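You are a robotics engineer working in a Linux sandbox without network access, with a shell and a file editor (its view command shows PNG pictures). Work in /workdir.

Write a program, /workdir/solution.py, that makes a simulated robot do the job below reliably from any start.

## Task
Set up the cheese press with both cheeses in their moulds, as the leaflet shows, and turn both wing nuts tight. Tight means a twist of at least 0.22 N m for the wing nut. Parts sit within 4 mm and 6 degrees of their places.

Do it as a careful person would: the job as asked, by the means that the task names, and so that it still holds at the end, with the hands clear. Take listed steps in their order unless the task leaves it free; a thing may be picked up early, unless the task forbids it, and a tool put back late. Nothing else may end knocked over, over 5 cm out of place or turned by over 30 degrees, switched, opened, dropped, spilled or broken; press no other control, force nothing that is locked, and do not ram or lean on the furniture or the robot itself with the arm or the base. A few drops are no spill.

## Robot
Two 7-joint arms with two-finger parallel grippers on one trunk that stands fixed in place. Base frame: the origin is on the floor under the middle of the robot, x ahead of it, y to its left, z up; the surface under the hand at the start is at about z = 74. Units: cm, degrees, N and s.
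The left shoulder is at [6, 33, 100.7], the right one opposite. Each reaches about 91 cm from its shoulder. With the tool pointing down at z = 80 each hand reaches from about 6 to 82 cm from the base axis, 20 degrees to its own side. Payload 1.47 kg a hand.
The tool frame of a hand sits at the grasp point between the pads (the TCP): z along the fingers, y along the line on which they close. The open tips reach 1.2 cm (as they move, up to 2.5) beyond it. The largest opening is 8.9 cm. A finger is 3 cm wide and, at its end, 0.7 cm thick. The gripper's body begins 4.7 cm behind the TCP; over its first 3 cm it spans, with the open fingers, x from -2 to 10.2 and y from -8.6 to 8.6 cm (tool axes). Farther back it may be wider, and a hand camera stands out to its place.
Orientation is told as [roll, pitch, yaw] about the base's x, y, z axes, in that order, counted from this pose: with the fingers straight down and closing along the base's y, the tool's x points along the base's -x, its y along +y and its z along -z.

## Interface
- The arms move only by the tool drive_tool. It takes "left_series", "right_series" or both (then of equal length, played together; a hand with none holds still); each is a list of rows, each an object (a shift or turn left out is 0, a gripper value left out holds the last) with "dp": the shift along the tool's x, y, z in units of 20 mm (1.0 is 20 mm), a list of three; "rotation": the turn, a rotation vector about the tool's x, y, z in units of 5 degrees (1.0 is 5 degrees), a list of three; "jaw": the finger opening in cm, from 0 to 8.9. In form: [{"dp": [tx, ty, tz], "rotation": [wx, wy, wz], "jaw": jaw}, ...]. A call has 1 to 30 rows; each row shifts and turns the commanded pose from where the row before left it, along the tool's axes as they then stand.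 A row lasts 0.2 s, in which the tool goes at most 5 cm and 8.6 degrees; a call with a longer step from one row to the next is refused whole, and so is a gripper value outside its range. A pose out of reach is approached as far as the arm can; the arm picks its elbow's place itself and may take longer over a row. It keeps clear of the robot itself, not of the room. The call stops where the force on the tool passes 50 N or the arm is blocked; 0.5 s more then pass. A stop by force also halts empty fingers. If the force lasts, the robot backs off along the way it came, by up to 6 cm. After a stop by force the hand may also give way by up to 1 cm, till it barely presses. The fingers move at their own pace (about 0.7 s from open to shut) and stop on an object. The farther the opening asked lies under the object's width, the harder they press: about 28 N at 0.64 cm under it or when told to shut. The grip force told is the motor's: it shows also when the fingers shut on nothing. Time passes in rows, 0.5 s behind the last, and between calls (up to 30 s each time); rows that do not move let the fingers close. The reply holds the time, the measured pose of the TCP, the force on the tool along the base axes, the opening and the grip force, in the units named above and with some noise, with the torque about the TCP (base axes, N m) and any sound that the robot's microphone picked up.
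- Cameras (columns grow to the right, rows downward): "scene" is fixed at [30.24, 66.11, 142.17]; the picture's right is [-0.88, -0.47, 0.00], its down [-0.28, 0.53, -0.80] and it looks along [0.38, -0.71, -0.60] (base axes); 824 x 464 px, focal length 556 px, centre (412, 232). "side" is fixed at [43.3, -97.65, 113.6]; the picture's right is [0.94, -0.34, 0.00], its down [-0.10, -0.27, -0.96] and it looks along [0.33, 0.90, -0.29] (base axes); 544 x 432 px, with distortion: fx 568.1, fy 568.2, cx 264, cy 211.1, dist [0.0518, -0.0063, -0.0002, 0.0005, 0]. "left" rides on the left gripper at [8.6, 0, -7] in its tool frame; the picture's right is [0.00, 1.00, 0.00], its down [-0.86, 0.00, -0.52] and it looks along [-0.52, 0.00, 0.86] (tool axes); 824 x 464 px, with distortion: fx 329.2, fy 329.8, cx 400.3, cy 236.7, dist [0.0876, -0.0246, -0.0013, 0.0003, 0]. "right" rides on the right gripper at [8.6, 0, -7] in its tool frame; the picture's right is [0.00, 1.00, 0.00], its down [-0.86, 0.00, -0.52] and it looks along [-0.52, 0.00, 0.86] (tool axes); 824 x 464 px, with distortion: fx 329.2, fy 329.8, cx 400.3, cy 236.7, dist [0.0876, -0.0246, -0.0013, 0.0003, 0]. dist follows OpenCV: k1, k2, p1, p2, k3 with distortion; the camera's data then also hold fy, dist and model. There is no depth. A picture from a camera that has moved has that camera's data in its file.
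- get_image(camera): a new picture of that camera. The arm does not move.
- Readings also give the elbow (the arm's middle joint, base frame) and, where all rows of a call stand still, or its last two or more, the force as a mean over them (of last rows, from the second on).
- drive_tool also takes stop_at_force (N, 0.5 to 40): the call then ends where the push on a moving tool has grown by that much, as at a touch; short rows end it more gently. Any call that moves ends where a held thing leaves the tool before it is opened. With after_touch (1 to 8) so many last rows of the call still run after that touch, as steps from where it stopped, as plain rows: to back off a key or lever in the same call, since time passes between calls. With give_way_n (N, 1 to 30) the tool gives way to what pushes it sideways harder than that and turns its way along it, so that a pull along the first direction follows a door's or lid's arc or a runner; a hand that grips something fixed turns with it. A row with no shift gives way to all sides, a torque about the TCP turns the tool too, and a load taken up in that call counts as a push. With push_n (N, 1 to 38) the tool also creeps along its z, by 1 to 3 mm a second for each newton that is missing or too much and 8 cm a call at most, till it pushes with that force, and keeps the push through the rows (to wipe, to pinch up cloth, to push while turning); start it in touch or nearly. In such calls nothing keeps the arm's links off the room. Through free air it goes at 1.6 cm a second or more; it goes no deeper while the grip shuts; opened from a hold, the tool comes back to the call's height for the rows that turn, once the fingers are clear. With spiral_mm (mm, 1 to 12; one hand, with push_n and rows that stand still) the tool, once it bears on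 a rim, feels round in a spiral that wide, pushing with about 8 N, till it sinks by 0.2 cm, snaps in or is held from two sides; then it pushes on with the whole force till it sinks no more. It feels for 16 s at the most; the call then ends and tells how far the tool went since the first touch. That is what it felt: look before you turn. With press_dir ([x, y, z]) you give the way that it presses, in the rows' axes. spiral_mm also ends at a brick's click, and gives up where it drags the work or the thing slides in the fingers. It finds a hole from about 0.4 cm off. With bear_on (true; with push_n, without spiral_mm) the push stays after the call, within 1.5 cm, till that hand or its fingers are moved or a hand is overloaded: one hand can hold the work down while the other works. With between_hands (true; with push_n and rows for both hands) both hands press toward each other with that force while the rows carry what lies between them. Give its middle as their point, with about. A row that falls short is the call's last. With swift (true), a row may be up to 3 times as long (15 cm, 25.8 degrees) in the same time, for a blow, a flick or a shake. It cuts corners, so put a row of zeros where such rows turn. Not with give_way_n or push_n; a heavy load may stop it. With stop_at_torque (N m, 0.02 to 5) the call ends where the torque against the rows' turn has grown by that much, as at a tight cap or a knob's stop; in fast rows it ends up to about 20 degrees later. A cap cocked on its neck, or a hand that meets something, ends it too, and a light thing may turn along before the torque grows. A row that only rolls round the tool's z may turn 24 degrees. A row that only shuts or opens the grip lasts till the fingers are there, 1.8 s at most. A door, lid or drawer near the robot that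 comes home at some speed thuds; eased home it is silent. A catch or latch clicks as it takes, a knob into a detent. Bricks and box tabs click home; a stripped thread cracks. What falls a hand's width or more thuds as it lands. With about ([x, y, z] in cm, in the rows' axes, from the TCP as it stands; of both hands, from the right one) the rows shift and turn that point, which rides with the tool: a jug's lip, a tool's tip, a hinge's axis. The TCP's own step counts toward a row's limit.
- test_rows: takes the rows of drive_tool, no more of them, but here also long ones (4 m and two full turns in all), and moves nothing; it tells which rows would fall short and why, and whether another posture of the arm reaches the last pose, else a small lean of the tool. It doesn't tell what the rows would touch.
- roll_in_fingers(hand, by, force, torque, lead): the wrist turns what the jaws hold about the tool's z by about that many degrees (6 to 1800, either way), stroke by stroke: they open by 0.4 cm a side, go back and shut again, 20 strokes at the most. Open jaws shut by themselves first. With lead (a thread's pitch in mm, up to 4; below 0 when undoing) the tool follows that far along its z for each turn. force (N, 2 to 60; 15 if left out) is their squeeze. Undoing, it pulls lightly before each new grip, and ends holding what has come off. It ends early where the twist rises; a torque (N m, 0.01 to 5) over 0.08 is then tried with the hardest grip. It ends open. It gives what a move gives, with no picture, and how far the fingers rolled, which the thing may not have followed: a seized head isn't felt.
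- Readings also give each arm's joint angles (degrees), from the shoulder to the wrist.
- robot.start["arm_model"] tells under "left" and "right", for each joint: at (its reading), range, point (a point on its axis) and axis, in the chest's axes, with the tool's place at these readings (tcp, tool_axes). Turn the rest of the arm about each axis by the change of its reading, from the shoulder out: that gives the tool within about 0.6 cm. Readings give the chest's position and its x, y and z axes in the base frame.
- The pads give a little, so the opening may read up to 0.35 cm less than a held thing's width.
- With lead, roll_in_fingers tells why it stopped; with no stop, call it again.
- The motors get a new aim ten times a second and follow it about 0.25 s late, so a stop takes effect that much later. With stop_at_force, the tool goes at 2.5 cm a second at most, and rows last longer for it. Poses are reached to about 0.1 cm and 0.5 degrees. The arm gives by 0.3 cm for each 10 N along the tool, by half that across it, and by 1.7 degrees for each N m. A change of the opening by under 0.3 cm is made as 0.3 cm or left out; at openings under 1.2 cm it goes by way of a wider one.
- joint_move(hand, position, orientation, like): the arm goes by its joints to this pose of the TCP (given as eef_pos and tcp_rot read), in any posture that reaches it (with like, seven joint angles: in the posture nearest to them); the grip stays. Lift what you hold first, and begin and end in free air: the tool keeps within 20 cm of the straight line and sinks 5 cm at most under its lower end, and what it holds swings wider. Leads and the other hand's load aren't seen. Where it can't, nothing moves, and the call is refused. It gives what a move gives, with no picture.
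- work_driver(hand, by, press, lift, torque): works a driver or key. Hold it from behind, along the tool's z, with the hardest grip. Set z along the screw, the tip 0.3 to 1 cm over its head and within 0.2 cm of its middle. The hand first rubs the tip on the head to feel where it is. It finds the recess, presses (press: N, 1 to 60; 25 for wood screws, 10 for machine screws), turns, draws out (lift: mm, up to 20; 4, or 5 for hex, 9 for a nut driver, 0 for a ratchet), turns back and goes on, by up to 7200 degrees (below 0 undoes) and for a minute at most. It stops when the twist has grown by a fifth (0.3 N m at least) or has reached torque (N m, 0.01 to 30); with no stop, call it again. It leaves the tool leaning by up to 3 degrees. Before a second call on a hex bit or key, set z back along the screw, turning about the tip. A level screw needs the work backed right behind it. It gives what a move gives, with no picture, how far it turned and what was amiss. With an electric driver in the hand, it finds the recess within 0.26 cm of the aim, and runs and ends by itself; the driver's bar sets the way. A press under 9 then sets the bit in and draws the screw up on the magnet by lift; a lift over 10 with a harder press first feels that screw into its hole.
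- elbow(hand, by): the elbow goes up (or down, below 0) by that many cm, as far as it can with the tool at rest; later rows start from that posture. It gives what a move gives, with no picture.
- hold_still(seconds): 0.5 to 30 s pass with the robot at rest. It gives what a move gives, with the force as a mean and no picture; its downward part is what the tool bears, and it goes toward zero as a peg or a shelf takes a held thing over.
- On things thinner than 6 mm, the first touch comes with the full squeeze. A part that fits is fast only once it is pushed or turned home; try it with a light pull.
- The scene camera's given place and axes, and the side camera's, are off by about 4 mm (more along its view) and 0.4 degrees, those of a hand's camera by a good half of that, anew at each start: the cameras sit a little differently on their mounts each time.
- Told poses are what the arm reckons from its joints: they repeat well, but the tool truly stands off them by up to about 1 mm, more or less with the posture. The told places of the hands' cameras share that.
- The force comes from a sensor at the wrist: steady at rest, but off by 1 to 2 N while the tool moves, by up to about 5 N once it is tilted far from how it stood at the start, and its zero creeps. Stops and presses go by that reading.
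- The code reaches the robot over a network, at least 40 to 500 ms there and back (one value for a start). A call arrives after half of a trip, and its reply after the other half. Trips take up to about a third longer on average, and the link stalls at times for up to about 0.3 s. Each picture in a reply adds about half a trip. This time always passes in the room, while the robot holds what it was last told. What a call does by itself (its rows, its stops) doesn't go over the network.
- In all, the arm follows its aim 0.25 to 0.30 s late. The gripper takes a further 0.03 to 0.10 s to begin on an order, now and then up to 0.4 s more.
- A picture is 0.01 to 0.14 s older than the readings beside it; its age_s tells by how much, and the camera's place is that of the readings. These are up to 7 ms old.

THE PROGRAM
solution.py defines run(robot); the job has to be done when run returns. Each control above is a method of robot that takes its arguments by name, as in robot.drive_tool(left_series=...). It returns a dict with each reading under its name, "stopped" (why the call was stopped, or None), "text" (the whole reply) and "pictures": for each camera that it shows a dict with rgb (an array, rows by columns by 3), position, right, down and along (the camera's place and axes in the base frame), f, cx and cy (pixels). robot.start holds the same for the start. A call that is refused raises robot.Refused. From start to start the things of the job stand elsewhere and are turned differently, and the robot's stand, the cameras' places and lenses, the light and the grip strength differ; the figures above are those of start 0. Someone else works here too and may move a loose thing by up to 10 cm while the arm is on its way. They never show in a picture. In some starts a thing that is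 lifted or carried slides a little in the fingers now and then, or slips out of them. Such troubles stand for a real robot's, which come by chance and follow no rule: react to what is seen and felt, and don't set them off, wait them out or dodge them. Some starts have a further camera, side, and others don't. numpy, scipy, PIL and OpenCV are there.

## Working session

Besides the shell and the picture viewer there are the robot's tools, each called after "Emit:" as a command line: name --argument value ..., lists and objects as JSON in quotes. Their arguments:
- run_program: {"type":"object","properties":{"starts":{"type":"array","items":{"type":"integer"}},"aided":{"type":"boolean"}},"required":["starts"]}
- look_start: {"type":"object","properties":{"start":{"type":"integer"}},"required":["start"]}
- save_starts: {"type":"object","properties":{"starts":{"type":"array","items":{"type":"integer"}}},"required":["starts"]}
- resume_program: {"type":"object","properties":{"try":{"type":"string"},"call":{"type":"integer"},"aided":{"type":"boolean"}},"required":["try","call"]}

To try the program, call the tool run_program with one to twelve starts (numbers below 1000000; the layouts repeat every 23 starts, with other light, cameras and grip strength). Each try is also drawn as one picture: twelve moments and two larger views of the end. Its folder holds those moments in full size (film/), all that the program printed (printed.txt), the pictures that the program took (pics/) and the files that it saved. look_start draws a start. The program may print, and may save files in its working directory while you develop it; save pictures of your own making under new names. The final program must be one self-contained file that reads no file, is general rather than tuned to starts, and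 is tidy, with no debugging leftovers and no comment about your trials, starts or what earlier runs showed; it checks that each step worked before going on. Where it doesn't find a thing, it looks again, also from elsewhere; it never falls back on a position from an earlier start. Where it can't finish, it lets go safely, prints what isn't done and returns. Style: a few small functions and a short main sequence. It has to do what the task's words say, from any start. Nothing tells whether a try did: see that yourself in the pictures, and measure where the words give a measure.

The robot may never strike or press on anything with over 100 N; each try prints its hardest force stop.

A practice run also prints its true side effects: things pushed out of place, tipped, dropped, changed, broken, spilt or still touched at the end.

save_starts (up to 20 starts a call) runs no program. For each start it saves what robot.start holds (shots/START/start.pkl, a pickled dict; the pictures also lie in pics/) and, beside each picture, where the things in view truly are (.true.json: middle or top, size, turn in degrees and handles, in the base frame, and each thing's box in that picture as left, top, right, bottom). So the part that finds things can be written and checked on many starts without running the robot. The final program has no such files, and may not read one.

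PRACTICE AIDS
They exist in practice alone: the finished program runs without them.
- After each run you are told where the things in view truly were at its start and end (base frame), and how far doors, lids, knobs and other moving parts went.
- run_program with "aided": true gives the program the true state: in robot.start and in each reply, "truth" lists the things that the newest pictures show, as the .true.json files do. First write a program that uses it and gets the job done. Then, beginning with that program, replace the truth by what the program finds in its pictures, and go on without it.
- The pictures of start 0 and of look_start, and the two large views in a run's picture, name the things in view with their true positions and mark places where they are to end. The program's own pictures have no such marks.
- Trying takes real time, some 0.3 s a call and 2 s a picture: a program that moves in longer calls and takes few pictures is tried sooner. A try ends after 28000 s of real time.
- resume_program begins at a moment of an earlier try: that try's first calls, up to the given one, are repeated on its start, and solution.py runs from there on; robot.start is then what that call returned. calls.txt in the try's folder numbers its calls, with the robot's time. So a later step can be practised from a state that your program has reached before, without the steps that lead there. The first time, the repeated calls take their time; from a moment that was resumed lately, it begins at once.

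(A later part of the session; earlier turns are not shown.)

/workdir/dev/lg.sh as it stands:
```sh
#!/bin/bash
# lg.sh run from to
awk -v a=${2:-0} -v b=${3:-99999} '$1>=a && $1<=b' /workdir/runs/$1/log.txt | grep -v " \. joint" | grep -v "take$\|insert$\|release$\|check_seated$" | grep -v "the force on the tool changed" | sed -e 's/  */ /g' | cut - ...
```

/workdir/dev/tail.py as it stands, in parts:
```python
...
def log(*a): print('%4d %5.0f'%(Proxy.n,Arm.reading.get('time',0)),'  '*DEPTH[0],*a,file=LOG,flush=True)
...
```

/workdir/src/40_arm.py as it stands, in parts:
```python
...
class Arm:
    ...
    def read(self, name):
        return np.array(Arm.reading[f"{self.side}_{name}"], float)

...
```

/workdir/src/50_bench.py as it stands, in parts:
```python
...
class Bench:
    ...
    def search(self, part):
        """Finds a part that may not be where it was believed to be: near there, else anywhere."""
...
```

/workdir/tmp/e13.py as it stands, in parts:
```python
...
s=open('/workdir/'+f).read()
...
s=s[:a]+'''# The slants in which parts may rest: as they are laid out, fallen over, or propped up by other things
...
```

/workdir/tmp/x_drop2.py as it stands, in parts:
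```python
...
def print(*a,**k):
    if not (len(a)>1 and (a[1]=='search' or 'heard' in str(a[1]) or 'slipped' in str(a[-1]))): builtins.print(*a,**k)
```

Emit:
run_program --starts '[1002,1004,300,301,302,303,304,305,306,307]' --aided true

```text
start 1002: the program ran to its end; ended at 1576 s after 723 calls; force stops 0; side effects: none; picture: runs/033_start1002/film.png
truly, at the start (base frame, cm): press bed middle [69.0, 0.5, 82.4], turned -90.0 degrees; drain board middle [51.3, 6.5, 76.8], turned 89.0 degrees; cheese mould middle [74.5, 21.5, 77.7], turned -90.0 degrees; small round cheese middle [64.0, 21.5, 76.7], turned -90.0 degrees; follower middle [74.5, -19.5, 77.3], turned -90.0 degrees; cheese mould middle [72.7, 35.1, 77.7], turned -48.0 degrees; small round cheese middle [81.2, 37.1, 76.7], turned -2.0 degrees; follower middle [66.0, -18.1, 77.3], turned 175.0 degrees; press bar middle [74.1, -29.3, 75.7], turned -10.0 degrees; wing nut middle [46.3, 18.8, 74.9], turned -124.0 degrees; wing nut middle [53.4, -23.8, 75.8], turned 82.0 degrees
truly, at the end (base frame, cm): press bed middle [69.0, 0.5, 82.4], turned -90.0 degrees; drain board middle [68.9, 0.6, 79.5], turned 90.0 degrees; cheese mould middle [68.9, 5.4, 81.4], turned 126.0 degrees; small round cheese middle [68.9, -4.1, 80.4], turned -108.0 degrees; follower middle [68.9, 5.5, 84.6], turned -37.0 degrees; cheese mould middle [68.9, -4.2, 81.4], turned -121.0 degrees; small round cheese middle [68.8, 5.5, 80.4], turned 3.0 degrees; follower middle [69.0, -4.1, 84.6], turned 16.0 degrees; press bar middle [68.9, 0.5, 87.8], turned 90.0 degrees; wing nut middle [69.0, 12.1, 90.5], turned 120.0 degrees; wing nut middle [69.0, -11.1, 90.5], turned -167.0 degrees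; sponge middle [58.5, -65.5, 89.6]; coffee bean beaker middle [44.0, -75.0, 92.0], turned 90.0 degrees
built
calls 723 sim 1575.5 real 2184

start 1004: the program ran to its end; ended at 466 s after 292 calls; force stops 0; side effects: cp mould1 on the floor; picture: runs/033_start1004/film.png
truly, at the start (base frame, cm): press bed middle [69.0, -9.5, 82.4], turned -90.0 degrees; drain board middle [53.5, -13.2, 76.8], turned 97.0 degrees; cheese mould middle [74.5, 11.5, 77.7], turned -90.0 degrees; small round cheese middle [64.0, 11.5, 76.7], turned -90.0 degrees; follower middle [73.8, -28.3, 77.3], turned -50.0 degrees; cheese mould middle [81.8, 20.5, 77.7], turned 94.0 degrees; small round cheese middle [65.5, 19.2, 76.7], turned 80.0 degrees; follower middle [65.0, -29.5, 77.3], turned -90.0 degrees; press bar middle [69.1, -38.3, 75.7], turned 0.0 degrees; wing nut middle [47.9, 10.3, 75.0], turned 82.0 degrees; wing nut middle [44.8, -20.7, 74.9], turned -9.0 degrees; cheese press parts board middle [65.5, -9.5, 74.4], turned -90.0 degrees
truly, at the end (base frame, cm): press bed middle [69.0, -9.5, 82.4], turned -90.0 degrees; drain board middle [69.0, -9.5, 79.5], turned 90.0 degrees; cheese mould middle [69.1, -14.2, 81.4], turned -152.0 degrees; small round cheese middle [69.1, -4.7, 80.4], turned -91.0 degrees; follower middle [73.8, -28.3, 77.3], turned -50.0 degrees; cheese mould middle [183.7, -19.7, 2.9], turned 6.0 degrees; small round cheese middle [69.1, -14.3, 80.4], turned 124.0 degrees; follower middle [65.0, -29.5, 77.3], turned -90.0 degrees; press bar middle [69.1, -38.3, 75.7], turned 0.0 degrees; wing nut middle [47.9, 10.3, 75.0], turned 82.0 degrees; wing nut middle [44.8, -20.7, 74.9], turned -9.0 degrees; sponge middle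 [58.5, -75.5, 89.6]
195 trouble inspect it found no way there; nothing moved
203 trouble inspect it found no way there; nothing moved
211 trouble inspect it found no way there; nothing moved
219 trouble inspect it found no way there; nothing moved
227 trouble inspect it found no way there; nothing moved
235 trouble inspect it found no way there; nothing moved
243 trouble inspect it found no way there; nothing moved
251 trouble inspect it found no way there; nothing moved
259 trouble inspect it found no way there; nothing moved
267 trouble inspect it found no way there; nothing moved
275 trouble inspect it found no way there; nothing moved
283 trouble inspect it found no way there; nothing moved
291 trouble inspect it found no way there; nothing moved
Stopped because it found no way there; nothing moved. Not done: the left mould, the left follower, the right follower, the bar, the right wing nut, the left wing nut, tightening the wing nuts.
calls 292 sim 465.9 real 898

start 300: the program ran to its end; ended at 1277 s after 569 calls; force stops 0; side effects: none; picture: runs/033_start300/film.png
truly, at the start (base frame, cm): press bed middle [64.0, 0.5, 82.4], turned -90.0 degrees; drain board middle [44.7, -0.9, 76.8], turned 111.0 degrees; cheese mould middle [67.7, 22.2, 77.7], turned 50.0 degrees; small round cheese middle [59.0, 21.5, 76.7], turned -90.0 degrees; follower middle [72.5, -18.5, 77.3], turned 73.0 degrees; cheese mould middle [71.6, 36.5, 77.7], turned 169.0 degrees; small round cheese middle [59.0, 38.2, 76.7], turned -76.0 degrees; follower middle [60.0, -19.5, 77.3], turned -90.0 degrees; press bar middle [66.0, -34.9, 75.7], turned 154.0 degrees; wing nut middle [51.0, 33.5, 75.8], turned -142.0 degrees; wing nut middle [42.3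, -16.1, 75.0], turned -72.0 degrees; cheese press parts board middle [60.5, 0.5, 74.4], turned -90.0 degrees
truly, at the end (base frame, cm): press bed middle [64.0, 0.5, 82.4], turned -90.0 degrees; drain board middle [64.1, 0.4, 79.5], turned 90.0 degrees; cheese mould middle [64.1, -4.3, 81.4], turned 3.0 degrees; small round cheese middle [64.2, 5.3, 80.4], turned -54.0 degrees; follower middle [64.1, -4.3, 84.6], turned 56.0 degrees; cheese mould middle [64.1, 5.2, 81.4], turned -131.0 degrees; small round cheese middle [64.1, -4.3, 80.4], turned -51.0 degrees; follower middle [64.2, 5.3, 84.6], turned -69.0 degrees; press bar middle [64.0, 0.5, 87.8], turned -90.0 degrees; wing nut middle [64.0, 12.1, 90.5], turned -60.0 degrees; wing nut middle [64.0, -11.1, 90.5], turned 165.0 degrees; sponge middle [53.5, -65.5, 89.6]; coffee bean beaker middle [39.0, -75.0, 92.0], turned 90.0 degrees
built
calls 569 sim 1276.4 real 1913

start 301: the program ran to its end; ended at 1258 s after 593 calls; force stops 0; side effects: none; picture: runs/033_start301/film.png
truly, at the start (base frame, cm): press bed middle [68.2, -3.8, 82.4], turned -90.0 degrees; drain board middle [49.5, -6.8, 76.8], turned -78.0 degrees; cheese mould middle [73.7, 17.2, 77.7], turned -90.0 degrees; small round cheese middle [63.2, 17.2, 76.7], turned -90.0 degrees; follower middle [77.0, -21.7, 77.3], turned 97.0 degrees; cheese mould middle [72.7, 33.5, 77.7], turned -141.0 degrees; small round cheese middle [75.7, 24.6, 76.7], turned 94.0 degrees; follower middle [64.1, -23.8, 77.3], turned -90.0 degrees; press bar middle [75.6, -34.9, 75.7], turned -154.0 degrees; wing nut middle [55.6, 12.3, 75.8], turned 72.0 degrees; wing nut middle [54.0, -20.0, 75.8], turned 77.0 degrees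; cheese press parts board middle [64.7, -3.8, 74.4], turned -90.0 degrees
truly, at the end (base frame, cm): press bed middle [68.2, -3.8, 82.4], turned -90.0 degrees; drain board middle [68.3, -3.7, 79.5], turned -90.0 degrees; cheese mould middle [68.4, 1.1, 81.4], turned -14.0 degrees; small round cheese middle [68.4, -8.5, 80.4], turned -104.0 degrees; follower middle [68.3, -8.5, 84.6], turned 82.0 degrees; cheese mould middle [68.3, -8.5, 81.4], turned 139.0 degrees; small round cheese middle [68.3, 1.0, 80.4], turned 154.0 degrees; follower middle [68.4, 1.1, 84.6], turned -76.0 degrees; press bar middle [68.2, -3.8, 87.8], turned -90.0 degrees; wing nut middle [68.2, 7.8, 90.5], turned -60.0 degrees; wing nut middle [68.2, -15.4, 90.5], turned -13.0 degrees; sponge middle [58.5, -70.5, 89.6]
built
calls 593 sim 1257.5 real 1827

start 302: the program ran to its end; ended at 1198 s after 487 calls; force stops 0; side effects: none; picture: runs/033_start302/film.png
truly, at the start (base frame, cm): press bed middle [62.2, -10.4, 82.4], turned -92.0 degrees; drain board middle [45.4, -3.7, 76.8], turned -155.0 degrees; cheese mould middle [69.8, 10.6, 77.7], turned 77.0 degrees; small round cheese middle [61.5, 8.0, 76.7], turned 90.0 degrees; follower middle [69.3, -30.3, 77.3], turned -71.0 degrees; cheese mould middle [78.2, 22.3, 77.4], turned 149.0 degrees; small round cheese middle [61.0, 19.9, 76.7], turned 76.0 degrees; follower middle [57.5, -30.3, 77.3], turned -92.0 degrees; press bar middle [63.5, -46.9, 75.7], turned -32.0 degrees; wing nut middle [52.7, 13.7, 75.8], turned -122.0 degrees; wing nut middle [49.8, -31.5, 75.8], turned 102.0 degrees; cheese press parts board middle [58.7, -10.3, 74.4], turned -92.0 degrees
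truly, at the end (base frame, cm): press bed middle [62.2, -10.4, 82.4], turned -92.0 degrees; drain board middle [62.1, -10.4, 79.5], turned 88.0 degrees; cheese mould middle [62.0, -15.2, 81.4], turned 14.0 degrees; small round cheese middle [62.4, -5.7, 80.4], turned 144.0 degrees; follower middle [62.0, -15.3, 84.6], turned -92.0 degrees; cheese mould middle [62.3, -5.7, 81.4], turned -154.0 degrees; small round cheese middle [62.1, -15.3, 80.4], turned 115.0 degrees; follower middle [62.3, -5.7, 84.6], turned -50.0 degrees; press bar middle [62.1, -10.3, 87.8], turned 88.0 degrees; wing nut middle [62.5, 1.2, 90.5], turned -61.0 degrees; wing nut middle [61.8, -22.0, 90.5], turned 164.0 degrees; sponge middle [53.5, -75.5, 89.6]
built
calls 487 sim 1197.4 real 1729

start 303: the program ran to its end; ended at 1356 s after 599 calls; force stops 0; side effects: none; picture: runs/033_start303/film.png
truly, at the start (base frame, cm): press bed middle [62.7, -9.8, 82.4], turned -89.0 degrees; drain board middle [45.0, -5.5, 76.8], turned 17.0 degrees; cheese mould middle [67.2, 10.0, 77.7], turned -56.0 degrees; small round cheese middle [58.4, 10.8, 76.7], turned -73.0 degrees; follower middle [70.1, -29.8, 77.3], turned -35.0 degrees; cheese mould middle [75.1, 21.4, 77.7], turned -95.0 degrees; small round cheese middle [66.8, 28.2, 76.7], turned 14.0 degrees; follower middle [59.1, -29.9, 77.3], turned -89.0 degrees; press bar middle [59.0, -49.0, 75.7], turned 134.0 degrees; wing nut middle [46.4, 17.4, 75.8], turned -147.0 degrees; wing nut middle [40.7, -33.2, 74.9], turned -148.0 degrees; cheese press parts board middle [59.2, -9.8, 74.4], turned -89.0 degrees
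truly, at the end (base frame, cm): press bed middle [62.7, -9.8, 82.4], turned -89.0 degrees; drain board middle [62.8, -9.8, 79.5], turned -89.0 degrees; cheese mould middle [63.0, -14.6, 81.4], turned -91.0 degrees; small round cheese middle [63.0, -14.7, 80.4], turned -6.0 degrees; follower middle [63.0, -14.6, 84.6], turned -47.0 degrees; cheese mould middle [62.7, -5.0, 81.4], turned -64.0 degrees; small round cheese middle [62.7, -5.1, 80.4], turned -2.0 degrees; follower middle [62.8, -5.0, 84.6], turned -72.0 degrees; press bar middle [62.7, -9.8, 87.8], turned -89.0 degrees; wing nut middle [55.3, -7.0, 76.1], turned 111.0 degrees; wing nut middle [63.0, -21.4, 90.5], turned 168.0 degrees; sponge middle [53.5, -75.5, 89.6]
456 trouble shove the wing nut can't be got at
470 trouble shove the wing nut can't be got at
483 trouble shove the wing nut can't be got at
495 trouble shove the wing nut can't be got at
508 trouble shove the wing nut can't be got at
521 trouble shove the wing nut can't be got at
533 trouble shove the wing nut can't be got at
546 trouble shove the wing nut can't be got at
559 trouble shove the wing nut can't be got at
571 trouble shove the wing nut can't be got at
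584 trouble shove the wing nut can't be got at
597 trouble shove the wing nut can't be got at
Stopped because the wing nut can't be got at. Not done: the left wing nut, tightening the wing nuts.
calls 599 sim 1355.9 real 1834

start 304: the program ran to its end; ended at 1367 s after 625 calls; force stops 0; side effects: none; picture: runs/033_start304/film.png
truly, at the start (base frame, cm): press bed middle [69.0, 0.5, 82.4], turned -90.0 degrees; drain board middle [48.1, 19.3, 76.8], turned 9.0 degrees; cheese mould middle [72.9, 20.5, 77.7], turned 52.0 degrees; small round cheese middle [63.6, 19.8, 76.7], turned -19.0 degrees; follower middle [75.1, -18.1, 77.3], turned 46.0 degrees; cheese mould middle [80.8, 29.6, 77.7], turned -19.0 degrees; small round cheese middle [64.0, 31.0, 76.7], turned -90.0 degrees; follower middle [65.0, -19.5, 77.3], turned -90.0 degrees; press bar middle [69.9, -38.2, 75.7], turned -81.0 degrees; wing nut middle [58.6, 38.3, 75.8], turned 18.0 degrees; wing nut middle [55.3, -23.1, 75.8], turned -45.0 degrees; cheese press parts board middle [65.5, 0.5, 74.4], turned -90.0 degrees
truly, at the end (base frame, cm): press bed middle [69.0, 0.5, 82.4], turned -90.0 degrees; drain board middle [69.1, 0.5, 79.5], turned 90.0 degrees; cheese mould middle [69.1, -4.4, 81.4], turned 5.0 degrees; small round cheese middle [69.2, 5.2, 80.4], turned 26.0 degrees; follower middle [69.2, 5.3, 84.6], turned 42.0 degrees; cheese mould middle [69.2, 5.2, 81.4], turned 51.0 degrees; small round cheese middle [69.1, -4.3, 80.4], turned -60.0 degrees; follower middle [69.2, -4.4, 84.6], turned -58.0 degrees; press bar middle [69.0, 0.6, 87.8], turned 90.0 degrees; wing nut middle [69.0, 12.1, 90.5], turned -59.0 degrees; wing nut middle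 [69.0, -11.1, 90.5], turned -19.0 degrees; sponge middle [58.5, -65.5, 89.6]; coffee bean beaker middle [44.0, -75.0, 92.0], turned 90.0 degrees
built
calls 625 sim 1367.4 real 1961

start 305: the program ran to its end; ended at 1246 s after 550 calls; force stops 0; side effects: none; picture: runs/033_start305/film.png
truly, at the start (base frame, cm): press bed middle [69.0, 5.5, 82.4], turned -90.0 degrees; drain board middle [50.7, -2.8, 76.8], turned 167.0 degrees; cheese mould middle [74.5, 26.5, 77.7], turned -90.0 degrees; small round cheese middle [64.0, 26.5, 76.7], turned -90.0 degrees; follower middle [74.5, -14.5, 77.3], turned -90.0 degrees; cheese mould middle [83.9, 33.8, 77.4], turned -36.0 degrees; small round cheese middle [73.2, 39.3, 76.7], turned 158.0 degrees; follower middle [63.2, -15.6, 77.3], turned 126.0 degrees; press bar middle [69.5, -26.7, 75.7], turned -8.0 degrees; wing nut middle [52.1, 15.9, 75.8], turned -59.0 degrees; wing nut middle [49.1, -14.6, 75.8], turned -24.0 degrees
truly, at the end (base frame, cm): press bed middle [69.0, 5.5, 82.4], turned -90.0 degrees; drain board middle [69.0, 5.5, 79.5], turned 90.0 degrees; cheese mould middle [69.0, 0.7, 81.4], turned -155.0 degrees; small round cheese middle [69.1, 0.8, 80.4], turned -99.0 degrees; follower middle [69.0, 0.7, 84.6], turned -104.0 degrees; cheese mould middle [69.0, 10.4, 81.4], turned 31.0 degrees; small round cheese middle [69.0, 10.5, 80.4], turned 5.0 degrees; follower middle [69.0, 10.4, 84.6], turned 135.0 degrees; press bar middle [69.0, 5.5, 87.8], turned 90.0 degrees; wing nut middle [69.0, 17.1, 90.5], turned 155.0 degrees; wing nut middle [69.0, -6.1, 90.5], turned -15.0 degrees; coffee bean beaker middle [44.0, -70.0, 92.0], turned 90.0 degrees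; sponge middle [58.5, -60.5, 89.6]
built
calls 550 sim 1245.7 real 1867

start 306: the program ran to its end; ended at 1212 s after 588 calls; force stops 0; side effects: none; picture: runs/033_start306/film.png
truly, at the start (base frame, cm): press bed middle [64.0, 0.5, 82.4], turned -90.0 degrees; drain board middle [45.3, 0.4, 76.8], turned 37.0 degrees; cheese mould middle [69.5, 21.5, 77.7], turned -90.0 degrees; small round cheese middle [59.8, 18.8, 76.7], turned 29.0 degrees; follower middle [69.5, -19.5, 77.3], turned -90.0 degrees; cheese mould middle [76.5, 34.0, 77.7], turned 71.0 degrees; small round cheese middle [61.5, 33.1, 76.7], turned -128.0 degrees; follower middle [60.0, -19.5, 77.3], turned -90.0 degrees; press bar middle [61.9, -28.3, 75.7], turned 9.0 degrees; wing nut middle [52.6, 25.5, 75.8], turned -164.0 degrees; wing nut middle [40.4, -12.9, 74.9], turned -179.0 degrees; cheese press parts board middle [60.5, 0.5, 74.4], turned -90.0 degrees
truly, at the end (base frame, cm): press bed middle [64.0, 0.5, 82.4], turned -90.0 degrees; drain board middle [64.0, 0.5, 79.5], turned -90.0 degrees; cheese mould middle [64.1, 5.2, 81.4], turned -21.0 degrees; small round cheese middle [64.1, 5.2, 80.4], turned 86.0 degrees; follower middle [64.1, -4.3, 84.6], turned 63.0 degrees; cheese mould middle [64.1, -4.4, 81.4], turned -7.0 degrees; small round cheese middle [64.1, -4.4, 80.4], turned -157.0 degrees; follower middle [64.1, 5.2, 84.6], turned -76.0 degrees; press bar middle [63.9, 0.5, 87.8], turned 90.0 degrees; wing nut middle [34.3, 41.1, 74.8], turned 5.0 degrees; wing nut middle [64.0, -11.1, 90.5], turned -15.0 degrees; sponge middle [53.5, -65.5, 89.6]; coffee bean beaker middle [39.0, -75.0, 92.0], turned 90.0 degrees
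162 trouble shove stopped in row 16 (left hand): the force on the tool changed by as much as was asked; the commanded pose now lies on the row's line, as far along as the tool got
526 trouble inspect it found no way there; nothing moved
532 trouble inspect it found no way there; nothing moved
537 trouble inspect it found no way there; nothing moved
542 trouble inspect it found no way there; nothing moved
547 trouble inspect it found no way there; nothing moved
552 trouble inspect it found no way there; nothing moved
557 trouble inspect it found no way there; nothing moved
562 trouble inspect it found no way there; nothing moved
567 trouble inspect it found no way there; nothing moved
572 trouble inspect it found no way there; nothing moved
577 trouble inspect it found no way there; nothing moved
582 trouble inspect it found no way there; nothing moved
587 trouble inspect it found no way there; nothing moved
Stopped because it found no way there; nothing moved. Not done: the left wing nut, tightening the wing nuts.
calls 588 sim 1212.3 real 1756

start 307: the program ran to its end; ended at 1570 s after 780 calls; force stops 0; side effects: cp mould0 on the floor; picture: runs/033_start307/film.png
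truly, at the start (base frame, cm): press bed middle [63.1, 4.0, 82.4], turned -91.0 degrees; drain board middle [45.6, 5.3, 76.8], turned -2.0 degrees; cheese mould middle [73.0, 25.2, 77.7], turned 2.0 degrees; small round cheese middle [57.8, 23.9, 76.7], turned 89.0 degrees; follower middle [68.4, -16.1, 77.3], turned -91.0 degrees; cheese mould middle [69.2, 40.3, 77.7], turned 98.0 degrees; small round cheese middle [60.0, 40.6, 76.7], turned -144.0 degrees; follower middle [60.9, -16.5, 77.3], turned -87.0 degrees; press bar middle [59.8, -33.6, 75.7], turned 150.0 degrees; wing nut middle [53.7, 40.4, 75.8], turned -117.0 degrees; wing nut middle [54.6, -13.4, 75.8], turned -3.0 degrees; cheese press parts board middle [59.6, 4.1, 74.4], turned -91.0 degrees
truly, at the end (base frame, cm): press bed middle [63.1, 4.0, 82.4], turned -91.0 degrees; drain board middle [63.2, 4.0, 79.5], turned 89.0 degrees; cheese mould middle [116.4, 88.0, 2.8], turned 126.0 degrees; small round cheese middle [63.2, -0.8, 80.4], turned 132.0 degrees; follower middle [68.4, -16.1, 77.3], turned -91.0 degrees; cheese mould middle [63.2, -0.9, 81.4], turned 39.0 degrees; small round cheese middle [63.4, 8.7, 80.4], turned -116.0 degrees; follower middle [60.9, -16.5, 77.3], turned -87.0 degrees; press bar middle [59.8, -33.6, 75.7], turned 150.0 degrees; wing nut middle [53.8, 40.6, 75.8], turned -117.0 degrees; wing nut middle [54.9, -13.4, 75.8], turned -3.0 degrees; sponge middle [53.5, -60.5, 89.6]; coffee bean beaker middle [39.0, -70.0, 92.0], turned 90.0 degrees
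102 trouble fit_part the mould is not where it was
190 trouble inspect the mould is not where it was
238 trouble inspect the mould is not where it was
286 trouble inspect the mould is not where it was
347 trouble search the mould can't be found
394 trouble inspect the mould is not where it was
442 trouble inspect the mould is not where it was
490 trouble inspect the mould is not where it was
538 trouble inspect the mould is not where it was
586 trouble inspect the mould is not where it was
634 trouble inspect the mould is not where it was
682 trouble inspect the mould is not where it was
730 trouble inspect the mould is not where it was
778 trouble inspect the mould is not where it was
Stopped because the mould is not where it was. Not done: the left mould, the left follower, the right follower, the bar, the right wing nut, the left wing nut, tightening the wing nuts.
calls 780 sim 1569.6 real 2269
```

```bash
cd /workdir; grep -c "FORCED" runs/033*/log.txt | tr '\n' ' '; echo; echo ==1004; grep -n "FORCED\|heard" runs/033_start1004/log.txt | cut -c1-150; bash dev/lg.sh 033_start1004 130 204 | cut -c1-210 | tail -32; echo ==307;  bash dev/lg.sh 033_start307 92 150 | cut -c1-170 | head -30
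```

```text
runs/033_start1002/log.txt:7 runs/033_start1004/log.txt:2 runs/033_start300/log.txt:6 runs/033_start301/log.txt:5 runs/033_start302/log.txt:5 runs/033_start303/log.txt:5 runs/033_start304/log.txt:7 runs/033_start305/log.txt:6 runs/033_start306/log.txt:4 runs/033_start307/log.txt:1 
==1004
46:  81   198      FORCED DROP cheese [63.9  11.51 84.34]
47:  82   198      heard: thud
70: 121   274      FORCED DROP mould [74.47 11.43 81.31]
94: 163   363      heard: thud
98: 164   364      heard: thud, thud
 151 336 == mould 1
 151 336 plan ('left', array([81.77, 20.46, 74.9 ]), (25, 345, 285))
 157 352 refit mould [81.74 20.43 74.9 ] y-0.8 t0.0 s0.86 err [-0.06 -0.07 0. ] yaw 0.0 tilt 0
 163 363 heard: thud
 163 364 recover
 163 364 search mould
 164 364 heard: thud, thud
 169 373 refit mould [72.13 0.86 94.55] y18.8 t0.6 s0.25 err [ 3.03 15.1 15.95] yaw 0.0 tilt 0
 169 373 candidate mould [ 69.55 -12.88 87. ] y-177.9 t90.0 s0.31 err [0.35 4.12 5.6 ] yaw 0.0 tilt 0
 169 373 candidate mould [ 72.03 -10.08 84.62] y-91.8 t30.0 s0.24 err [1.53 4.17 5.65] yaw 0.0 tilt 0
 186 406 candidate mould [ 21.2 -27.64 76.4 ] y-1.1 t91.5 s0.57 err [-47.96 -16.24 -5.08] yaw 0.0 tilt 0
 186 406 == mould 1
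 186 406 plan None
 186 406 inspect
 189 415 REFUSED joint_move {'hand': 'left', 'position': [20.015992481006883, -25.937752284100956, 99.5], 'orientation': [1.2722218725854067e-14, 26.00000000000001, 104.0
 191 417 REFUSED joint_move {'hand': 'left', 'position': [20.015992481006883, -25.937752284100956, 99.5], 'orientation': [1.2722218725854067e-14, 26.00000000000001, 104.0
 193 418 REFUSED joint_move {'hand': 'left', 'position': [20.015992481006883, -25.937752284100956, 99.5], 'orientation': [1.2722218725854067e-14, 26.00000000000001, 104.0
 195 419 REFUSED joint_move {'hand': 'left', 'position': [20.015992481006883, -25.937752284100956, 99.5], 'orientation': [1.2722218725854067e-14, 26.00000000000001, 104.0
 195 419 TROUBLE in inspect it found no way there; nothing moved
 195 419 recover
 195 419 == mould 1
 195 419 plan None
 195 419 inspect
 197 420 REFUSED joint_move {'hand': 'left', 'position': [20.015992481006883, -25.937752284100956, 99.5], 'orientation': [1.2722218725854067e-14, 26.00000000000001, 104.0
 199 421 REFUSED joint_move {'hand': 'left', 'position': [20.015992481006883, -25.937752284100956, 99.5], 'orientation': [1.2722218725854067e-14, 26.00000000000001, 104.0
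 201 422 REFUSED joint_move {'hand': 'left', 'position': [20.015992481006883, -25.937752284100956, 99.5], 'orientation': [1.2722218725854067e-14, 26.00000000000001, 104.0
 203 423 REFUSED joint_move {'hand': 'left', 'position': [20.015992481006883, -25.937752284100956, 99.5], 'orientation': [1.2722218725854067e-14, 26.00000000000001, 104.0
 203 423 TROUBLE in inspect it found no way there; nothing moved
 203 423 recover
 203 423 == mould 1
 203 423 plan None
 203 423 inspect
==307
 93 246 feel left 0.52 cheese [63.26 8.58 78.61] y24.8 t0.0 s0.86 err [-0.14 -0.12 0.01] yaw 0.0 tilt 0
 96 249 refit cheese [63.24 8.61 78.6 ] y25.7 t0.0 s0.89 err [-0.16 -0.09 0. ] yaw 0.0 tilt 0
 96 249 refit drain board [63.09 3.85 77.6 ] y-90.8 t0.0 s0.88 err [-0.11 -0.15 0. ] yaw 0.2 tilt 0
 96 249 == mould -1
 96 249 plan ('left', array([69.21, 40.27, 74.9 ]), (25, 15, 195))
 102 261 refit mould [69.44 40.38 74.9 ] y0.9 t0.0 s0.05 err [ 7.54 -1.22 0. ] yaw 0.0 tilt 0
 102 261 TROUBLE in fit_part the mould is not where it was
 102 261 recover
 102 261 search mould
 109 273 refit mould [68.9 40.98 74.9 ] y2.2 t0.0 s0.02 err [ 7. -0.62 0. ] yaw 0.0 tilt 0
 109 273 candidate mould [61.81 41.5 74.9 ] y-0.3 t0.0 s0.90 err [-0.09 -0.1 0. ] yaw 0.0 tilt 0
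 109 273 == mould -1
 109 273 plan ('left', array([61.81, 41.5 , 74.9 ]), (25, 345, 195))
 114 286 refit mould [61.76 41.47 74.9 ] y-1.6 t0.0 s0.94 err [-0.14 -0.13 0. ] yaw 0.0 tilt 0
 123 304 refit mould [62.1 2.62 84.23] y-61.3 t0.0 s0.85 err [-0.2 0.02 0.03] yaw 0.0 tilt 0
 123 304 refit drain board [63.08 3.95 77.6 ] y-90.8 t0.0 s0.84 err [-0.12 -0.05 0. ] yaw 0.2 tilt 0
 123 304 refit cheese [63.09 -0.92 78.6 ] y46.5 t0.0 s0.82 err [-0.11 -0.12 0. ] yaw 0.0 tilt 0
 127 318 feel left 0.49 mould [63.05 -0.88 78.59] y-61.1 t0.1 s0.85 err [-0.16 0.02 -0.01] yaw 0.0 tilt 0
 130 321 refit mould [63.05 -0.92 78.6 ] y-59.9 t0.0 s0.92 err [-0.15 -0.02 0. ] yaw 0.0 tilt 0
 130 321 refit drain board [63.1 3.96 77.6 ] y-90.9 t0.0 s0.85 err [-0.1 -0.04 0. ] yaw 0.1 tilt 0
 130 321 == mould 1
 130 321 plan ('left', array([73.01, 25.07, 74.9 ]), (25, 0, 330))
 136 336 refit mould [72.96 25.03 74.9 ] y-4.6 t0.0 s0.94 err [-0.04 -0.17 0. ] yaw 0.0 tilt 0
 142 348 FORCED DROP mould [65.35 11.89 95.02]
 143 348 heard: thud
 144 351 heard: thud
 144 352 recover
 144 352 search mould
 150 362 refit mould [65.37 11.95 95.01] y-8.6 t0.3 s0.28 err [ 2.18 12.85 16.41] yaw 0.0 tilt 0
 150 362 candidate mould [63.77 -0.71 87. ] y179.2 t90.0 s0.32 err [0.6 2.99 5.6 ] yaw 0.0 tilt 0
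```

```bash
cd /workdir; echo ==306; bash dev/lg.sh 033_start306 505 533 | cut -c1-250; echo; grep -n "" runs/033_start306/calls.txt | sed -n 515,532p | cut -c1-100 | tr '\n' ';'; echo; echo ==303; bash dev/lg.sh 033_start303 438 470 | cut -c1-170; echo ==306a;  bash dev/lg.sh 033_start306 145 200 | cut -c1-170 | head -24
```

```text
==306
 518 1164 candidate wing nut [34.3 40.11 75.43] y-174.5 t121.1 s0.89 err [-0.1 0.04 0.01] yaw 0.5 tilt 120
 518 1164 == wing nut 1
 518 1164 plan None
 518 1164 inspect
 520 1179 REFUSED joint_move {'hand': 'right', 'position': [32.5512305953975, 36.56141599067827, 99.5], 'orientation': [2.5444437451708134e-14, 26.00000000000001, -111.16
 522 1181 REFUSED joint_move {'hand': 'right', 'position': [32.5512305953975, 36.56141599067827, 99.5], 'orientation': [2.5444437451708134e-14, 26.00000000000001, -111.16
 524 1183 REFUSED joint_move {'hand': 'right', 'position': [32.5512305953975, 36.56141599067827, 99.5], 'orientation': [2.5444437451708134e-14, 26.00000000000001, -111.16
 526 1185 REFUSED joint_move {'hand': 'right', 'position': [32.5512305953975, 36.56141599067827, 99.5], 'orientation': [2.5444437451708134e-14, 26.00000000000001, -111.16
 526 1185 TROUBLE in inspect it found no way there; nothing moved
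 526 1185 recover
 526 1185 == wing nut 1
 526 1185 plan None
 526 1185 inspect
 528 1187 REFUSED joint_move {'hand': 'right', 'position': [32.5512305953975, 36.56141599067827, 99.5], 'orientation': [2.5444437451708134e-14, 26.00000000000001, -111.16
 529 1187 REFUSED joint_move {'hand': 'right', 'position': [34.40061529769875, 32.66570799533913, 101.6], 'orientation': [-1.358906947175664, 24.620981417614725, -119.464
 531 1188 REFUSED joint_move {'hand': 'right', 'position': [34.40061529769875, 32.66570799533913, 101.6], 'orientation': [-1.358906947175664, 24.620981417614725, -119.464
 532 1188 REFUSED joint_move {'hand': 'right', 'position': [34.855307648849376, 31.692853997669566, 103.155], 'orientation': [-1.4869508230565716, 24.30306026824538, -121
 532 1188 TROUBLE in inspect it found no way there; nothing moved
 532 1188 recover
 532 1188 == wing nut 1
 532 1188 plan None
 532 1188 inspect

515:515 1160.2 s joint_move;516:516 1160.4 s get_image;517:517 1164.0 s joint_move;518:518 1164.2 s get_image;519:519 1178.8 s drive_tool;520:520 1181.4 s joint_move;521:521 1183.1 s joint_move;522:522 1184.7 s joint_move;523:523 1186.7 s drive_tool;524:524 1188.3 s joint_move;525:525 1189.8 s drive_tool;526:526 1191.7 s drive_tool;527:527 1193.6 s drive_tool;528:528 1195.5 s drive_tool;529:529 1197.4 s drive_tool;530:530 1199.2 s drive_tool;531:531 1201.1 s drive_tool;532:532 1203.0 s drive_tool;
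==303
 438 1021 feel left 0.43 None
 441 1026 set_down
 443 1031 FORCED DROP wing nut [50.47 5.54 98. ]
 444 1031 heard: thud
 445 1034 recover
 445 1034 search wing nut
 451 1043 refit wing nut [50.23 5.55 98.01] y-44.1 t91.6 s0.04 err [-5.9 11.68 21.88] yaw 24.9 tilt 0
 451 1043 candidate wing nut [55.35 -7.03 74.9 ] y111.2 t0.0 s0.82 err [ 0.05 -0.03 0. ] yaw 0.2 tilt 0
 451 1043 == wing nut 1
 451 1043 plan None
 451 1043 inspect
 456 1058 refit wing nut [55.3 -6.99 74.9 ] y111.1 t0.0 s0.94 err [0. 0.01 0. ] yaw 0.1 tilt 0
 456 1058 shove
 456 1058 TROUBLE in shove the wing nut can't be got at
 456 1058 recover
 456 1058 search wing nut
 464 1075 refit wing nut [55.32 -7.05 74.9 ] y111.3 t0.0 s0.85 err [ 0.02 -0.05 0. ] yaw 0.3 tilt 0
 464 1075 == wing nut 1
 464 1075 plan None
 464 1075 inspect
 470 1089 refit wing nut [55.31 -6.99 74.9 ] y111.1 t0.0 s0.94 err [0.01 0.01 0. ] yaw 0.1 tilt 0
 470 1089 shove
 470 1089 TROUBLE in shove the wing nut can't be got at
 470 1089 recover
 470 1089 search wing nut
==306a
 147 353 feel left 0.51 mould [64.11 -4.37 78.6 ] y-77.3 t0.0 s0.85 err [0.01 0.03 0. ] yaw 0.0 tilt 0
 150 356 refit mould [64.09 -4.36 78.6 ] y-76.5 t0.0 s0.89 err [-0.01 0.04 0. ] yaw 0.0 tilt 0
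 150 356 refit drain board [64. 0.46 77.6 ] y-90.0 t0.0 s0.82 err [-0.1 -0.04 0. ] yaw -0.0 tilt 0
 150 356 == mould 1
 150 356 plan None
 150 356 inspect
 156 367 refit mould [58.37 28.48 77.79] y6.1 t89.6 s0.91 err [-0.04 -0. 0.01] yaw 0.0 tilt 90
 156 367 shove
 162 384 recover
 180 414 refit bed [63.97 0.48 74.9 ] y90.0 t0.0 s0.71 err [-0.03 -0.02 0.05] yaw -0.0 tilt 0
 180 414 refit mould [58.34 28.32 77.79] y6.7 t89.6 s0.89 err [-0.03 -0.06 0.01] yaw 0.0 tilt 90
 180 414 refit follower [ 59.9 -19.57 74.9 ] y1.0 t0.0 s0.82 err [-0.1 -0.07 0. ] yaw 0.0 tilt 0
 180 414 refit follower [ 69.4 -19.59 74.9 ] y-0.2 t0.0 s0.73 err [-0.1 -0.09 0. ] yaw 0.0 tilt 0
 180 414 refit bar [ 61.81 -28.38 74.9 ] y9.3 t0.0 s0.95 err [-0.09 -0.08 0. ] yaw 0.3 tilt 0
 180 414 refit wing nut [53.17 24.46 75.7 ] y-163.5 t86.7 s0.70 err [ 0.03 0.1 -0.03] yaw 0.5 tilt 90
 180 414 refit wing nut [ 40.35 -14.13 74.86] y-179.0 t93.7 s0.74 err [-0.07 -0.03 -0.12] yaw -0.0 tilt 90
 180 414 == mould 1
 180 414 plan None
 180 414 inspect
 186 429 refit mould [58.35 28.32 77.79] y6.4 t89.6 s0.91 err [-0.04 -0.06 0.01] yaw 0.0 tilt 90
 186 429 shove
 194 452 plan None
 194 452 inspect
 200 462 refit mould [61.36 33.84 77.8 ] y6.7 t89.7 s0.91 err [-0.01 -0.04 0.01] yaw 0.0 tilt 90
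```

```bash
cd /workdir; ls runs/033_start1004/film; sed -n 155,166p runs/033_start1004/calls.txt | tr '\n' ';'; echo; grep -h -B1 "slipped" runs/02[478]*/log.txt runs/031*/log.txt | grep -c TROUBLE; python3 - <<'E'
import glob,re
for f in sorted(glob.glob('/workdir/runs/02[478]*/log.txt')+glob.glob('/workdir/runs/031*/log.txt')):
    L=open(f).read().split('\n'); C=open(f.replace('log.txt','calls.txt')).read().split('\n')
    for i,l in enumerate(L):
        m=re.search(r'^\s*(\d+).*TROUBLE in (\w+) the (.*) slipped out',l)
        if not m: continue
        r=next((re.search(r'refit \D*\[(.*?)\]',x) for x in L[i:i+14] if ' refit ' in x),None)
        c=[re.search(r'candidate \D*\[(.*?)\] y\S+ t(\S+) s(\S+)',x) for x in L[i:i+14] if ' candidate ' in x]
        c=max(c,key=lambda c:float(c[3])) if c else None
        print(f.split('/')[-2][:3],f.split('/')[-2][9:],m[1],m[2],m[3],'| noticed',r and [round(float(x)) for x in r[1].split()],'found',c and ([round(float(x)) for x in c[1].split()],c[2]))
E
```

```text
00_0s.png
01_19s.png
02_59s.png
03_101s.png
04_121s.png
05_154s.png
06_182s.png
07_229s.png
08_271s.png
09_320s.png
10_412s.png
11_466s.png
155 349.6 s drive_tool;156 352.4 s drive_tool;157 352.5 s get_image;158 353.8 s drive_tool;159 356.8 s drive_tool;160 358.6 s drive_tool;161 360.6 s drive_tool;162 362.6 s drive_tool;163 364.4 s joint_move;164 367.8 s joint_move;165 367.8 s get_image;166 370.5 s joint_move;
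36
024 20 204 insert bar | noticed [64, -28, 96] found ([64, -27, 75], '0.0')
024 35 36 take drain board | noticed [47, 6, 78] found ([47, 6, 75], '0.0')
024 35 316 take wing nut | noticed [39, 20, 79] found ([39, 19, 74], '0.0')
024 6 121 insert mould | noticed [73, 15, 95] found ([74, 30, 78], '90.0')
024 6 284 take bar | noticed [69, -27, 75] found ([69, -27, 75], '0.0')
024 6 435 set_down wing nut | noticed [49, 16, 94] found ([38, 9, 76], '125.0')
027 102 218 set_down wing nut | noticed [56, -17, 100] found ([53, -11, 76], '90.0')
027 103 189 insert bar | noticed [67, -37, 96] found ([67, -38, 75], '0.0')
027 103 255 insert wing nut | noticed [56, -31, 92] found ([56, -32, 75], '0.0')
027 103 305 set_down wing nut | noticed [50, 5, 97] found ([37, -5, 74], '0.0')
027 104 99 set_down cheese | noticed [49, 0, 86] found ([48, 4, 75], '0.0')
027 104 183 take follower | noticed [58, -23, 75] found ([58, -23, 75], '0.0')
027 106 72 insert cheese | noticed [61, 29, 94] found ([61, 28, 75], '0.0')
027 106 203 feel follower | noticed [66, -8, 82] found ([67, -8, 78], '0.0')
027 108 299 set_down wing nut | noticed [42, -21, 97] found ([47, -31, 75], '90.0')
027 108 350 set_down wing nut | noticed [57, -29, 96] found ([61, -35, 76], '90.0')
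028 110 319 set_down wing nut | noticed [56, 41, 97] found ([65, 50, 76], '125.0')
031 212 217 set_down wing nut | noticed [57, -23, 97] found ([67, -26, 76], '125.0')
031 216 60 insert cheese | noticed [58, 27, 75] found None
031 216 77 insert cheese | noticed [58, 27, 75] found None
031 216 272 take wing nut | noticed [56, -37, 77] found ([56, -37, 75], '0.0')
031 220 100 insert mould | noticed [73, 35, 91] found ([73, 34, 75], '0.0')
031 221 125 insert mould | noticed [72, 9, 94] found ([73, 22, 78], '90.0')
031 221 340 take wing nut | noticed [49, -9, 77] found ([49, -9, 75], '0.0')
031 221 406 take wing nut | noticed [52, 3, 77] found ([52, 3, 75], '0.0')
```

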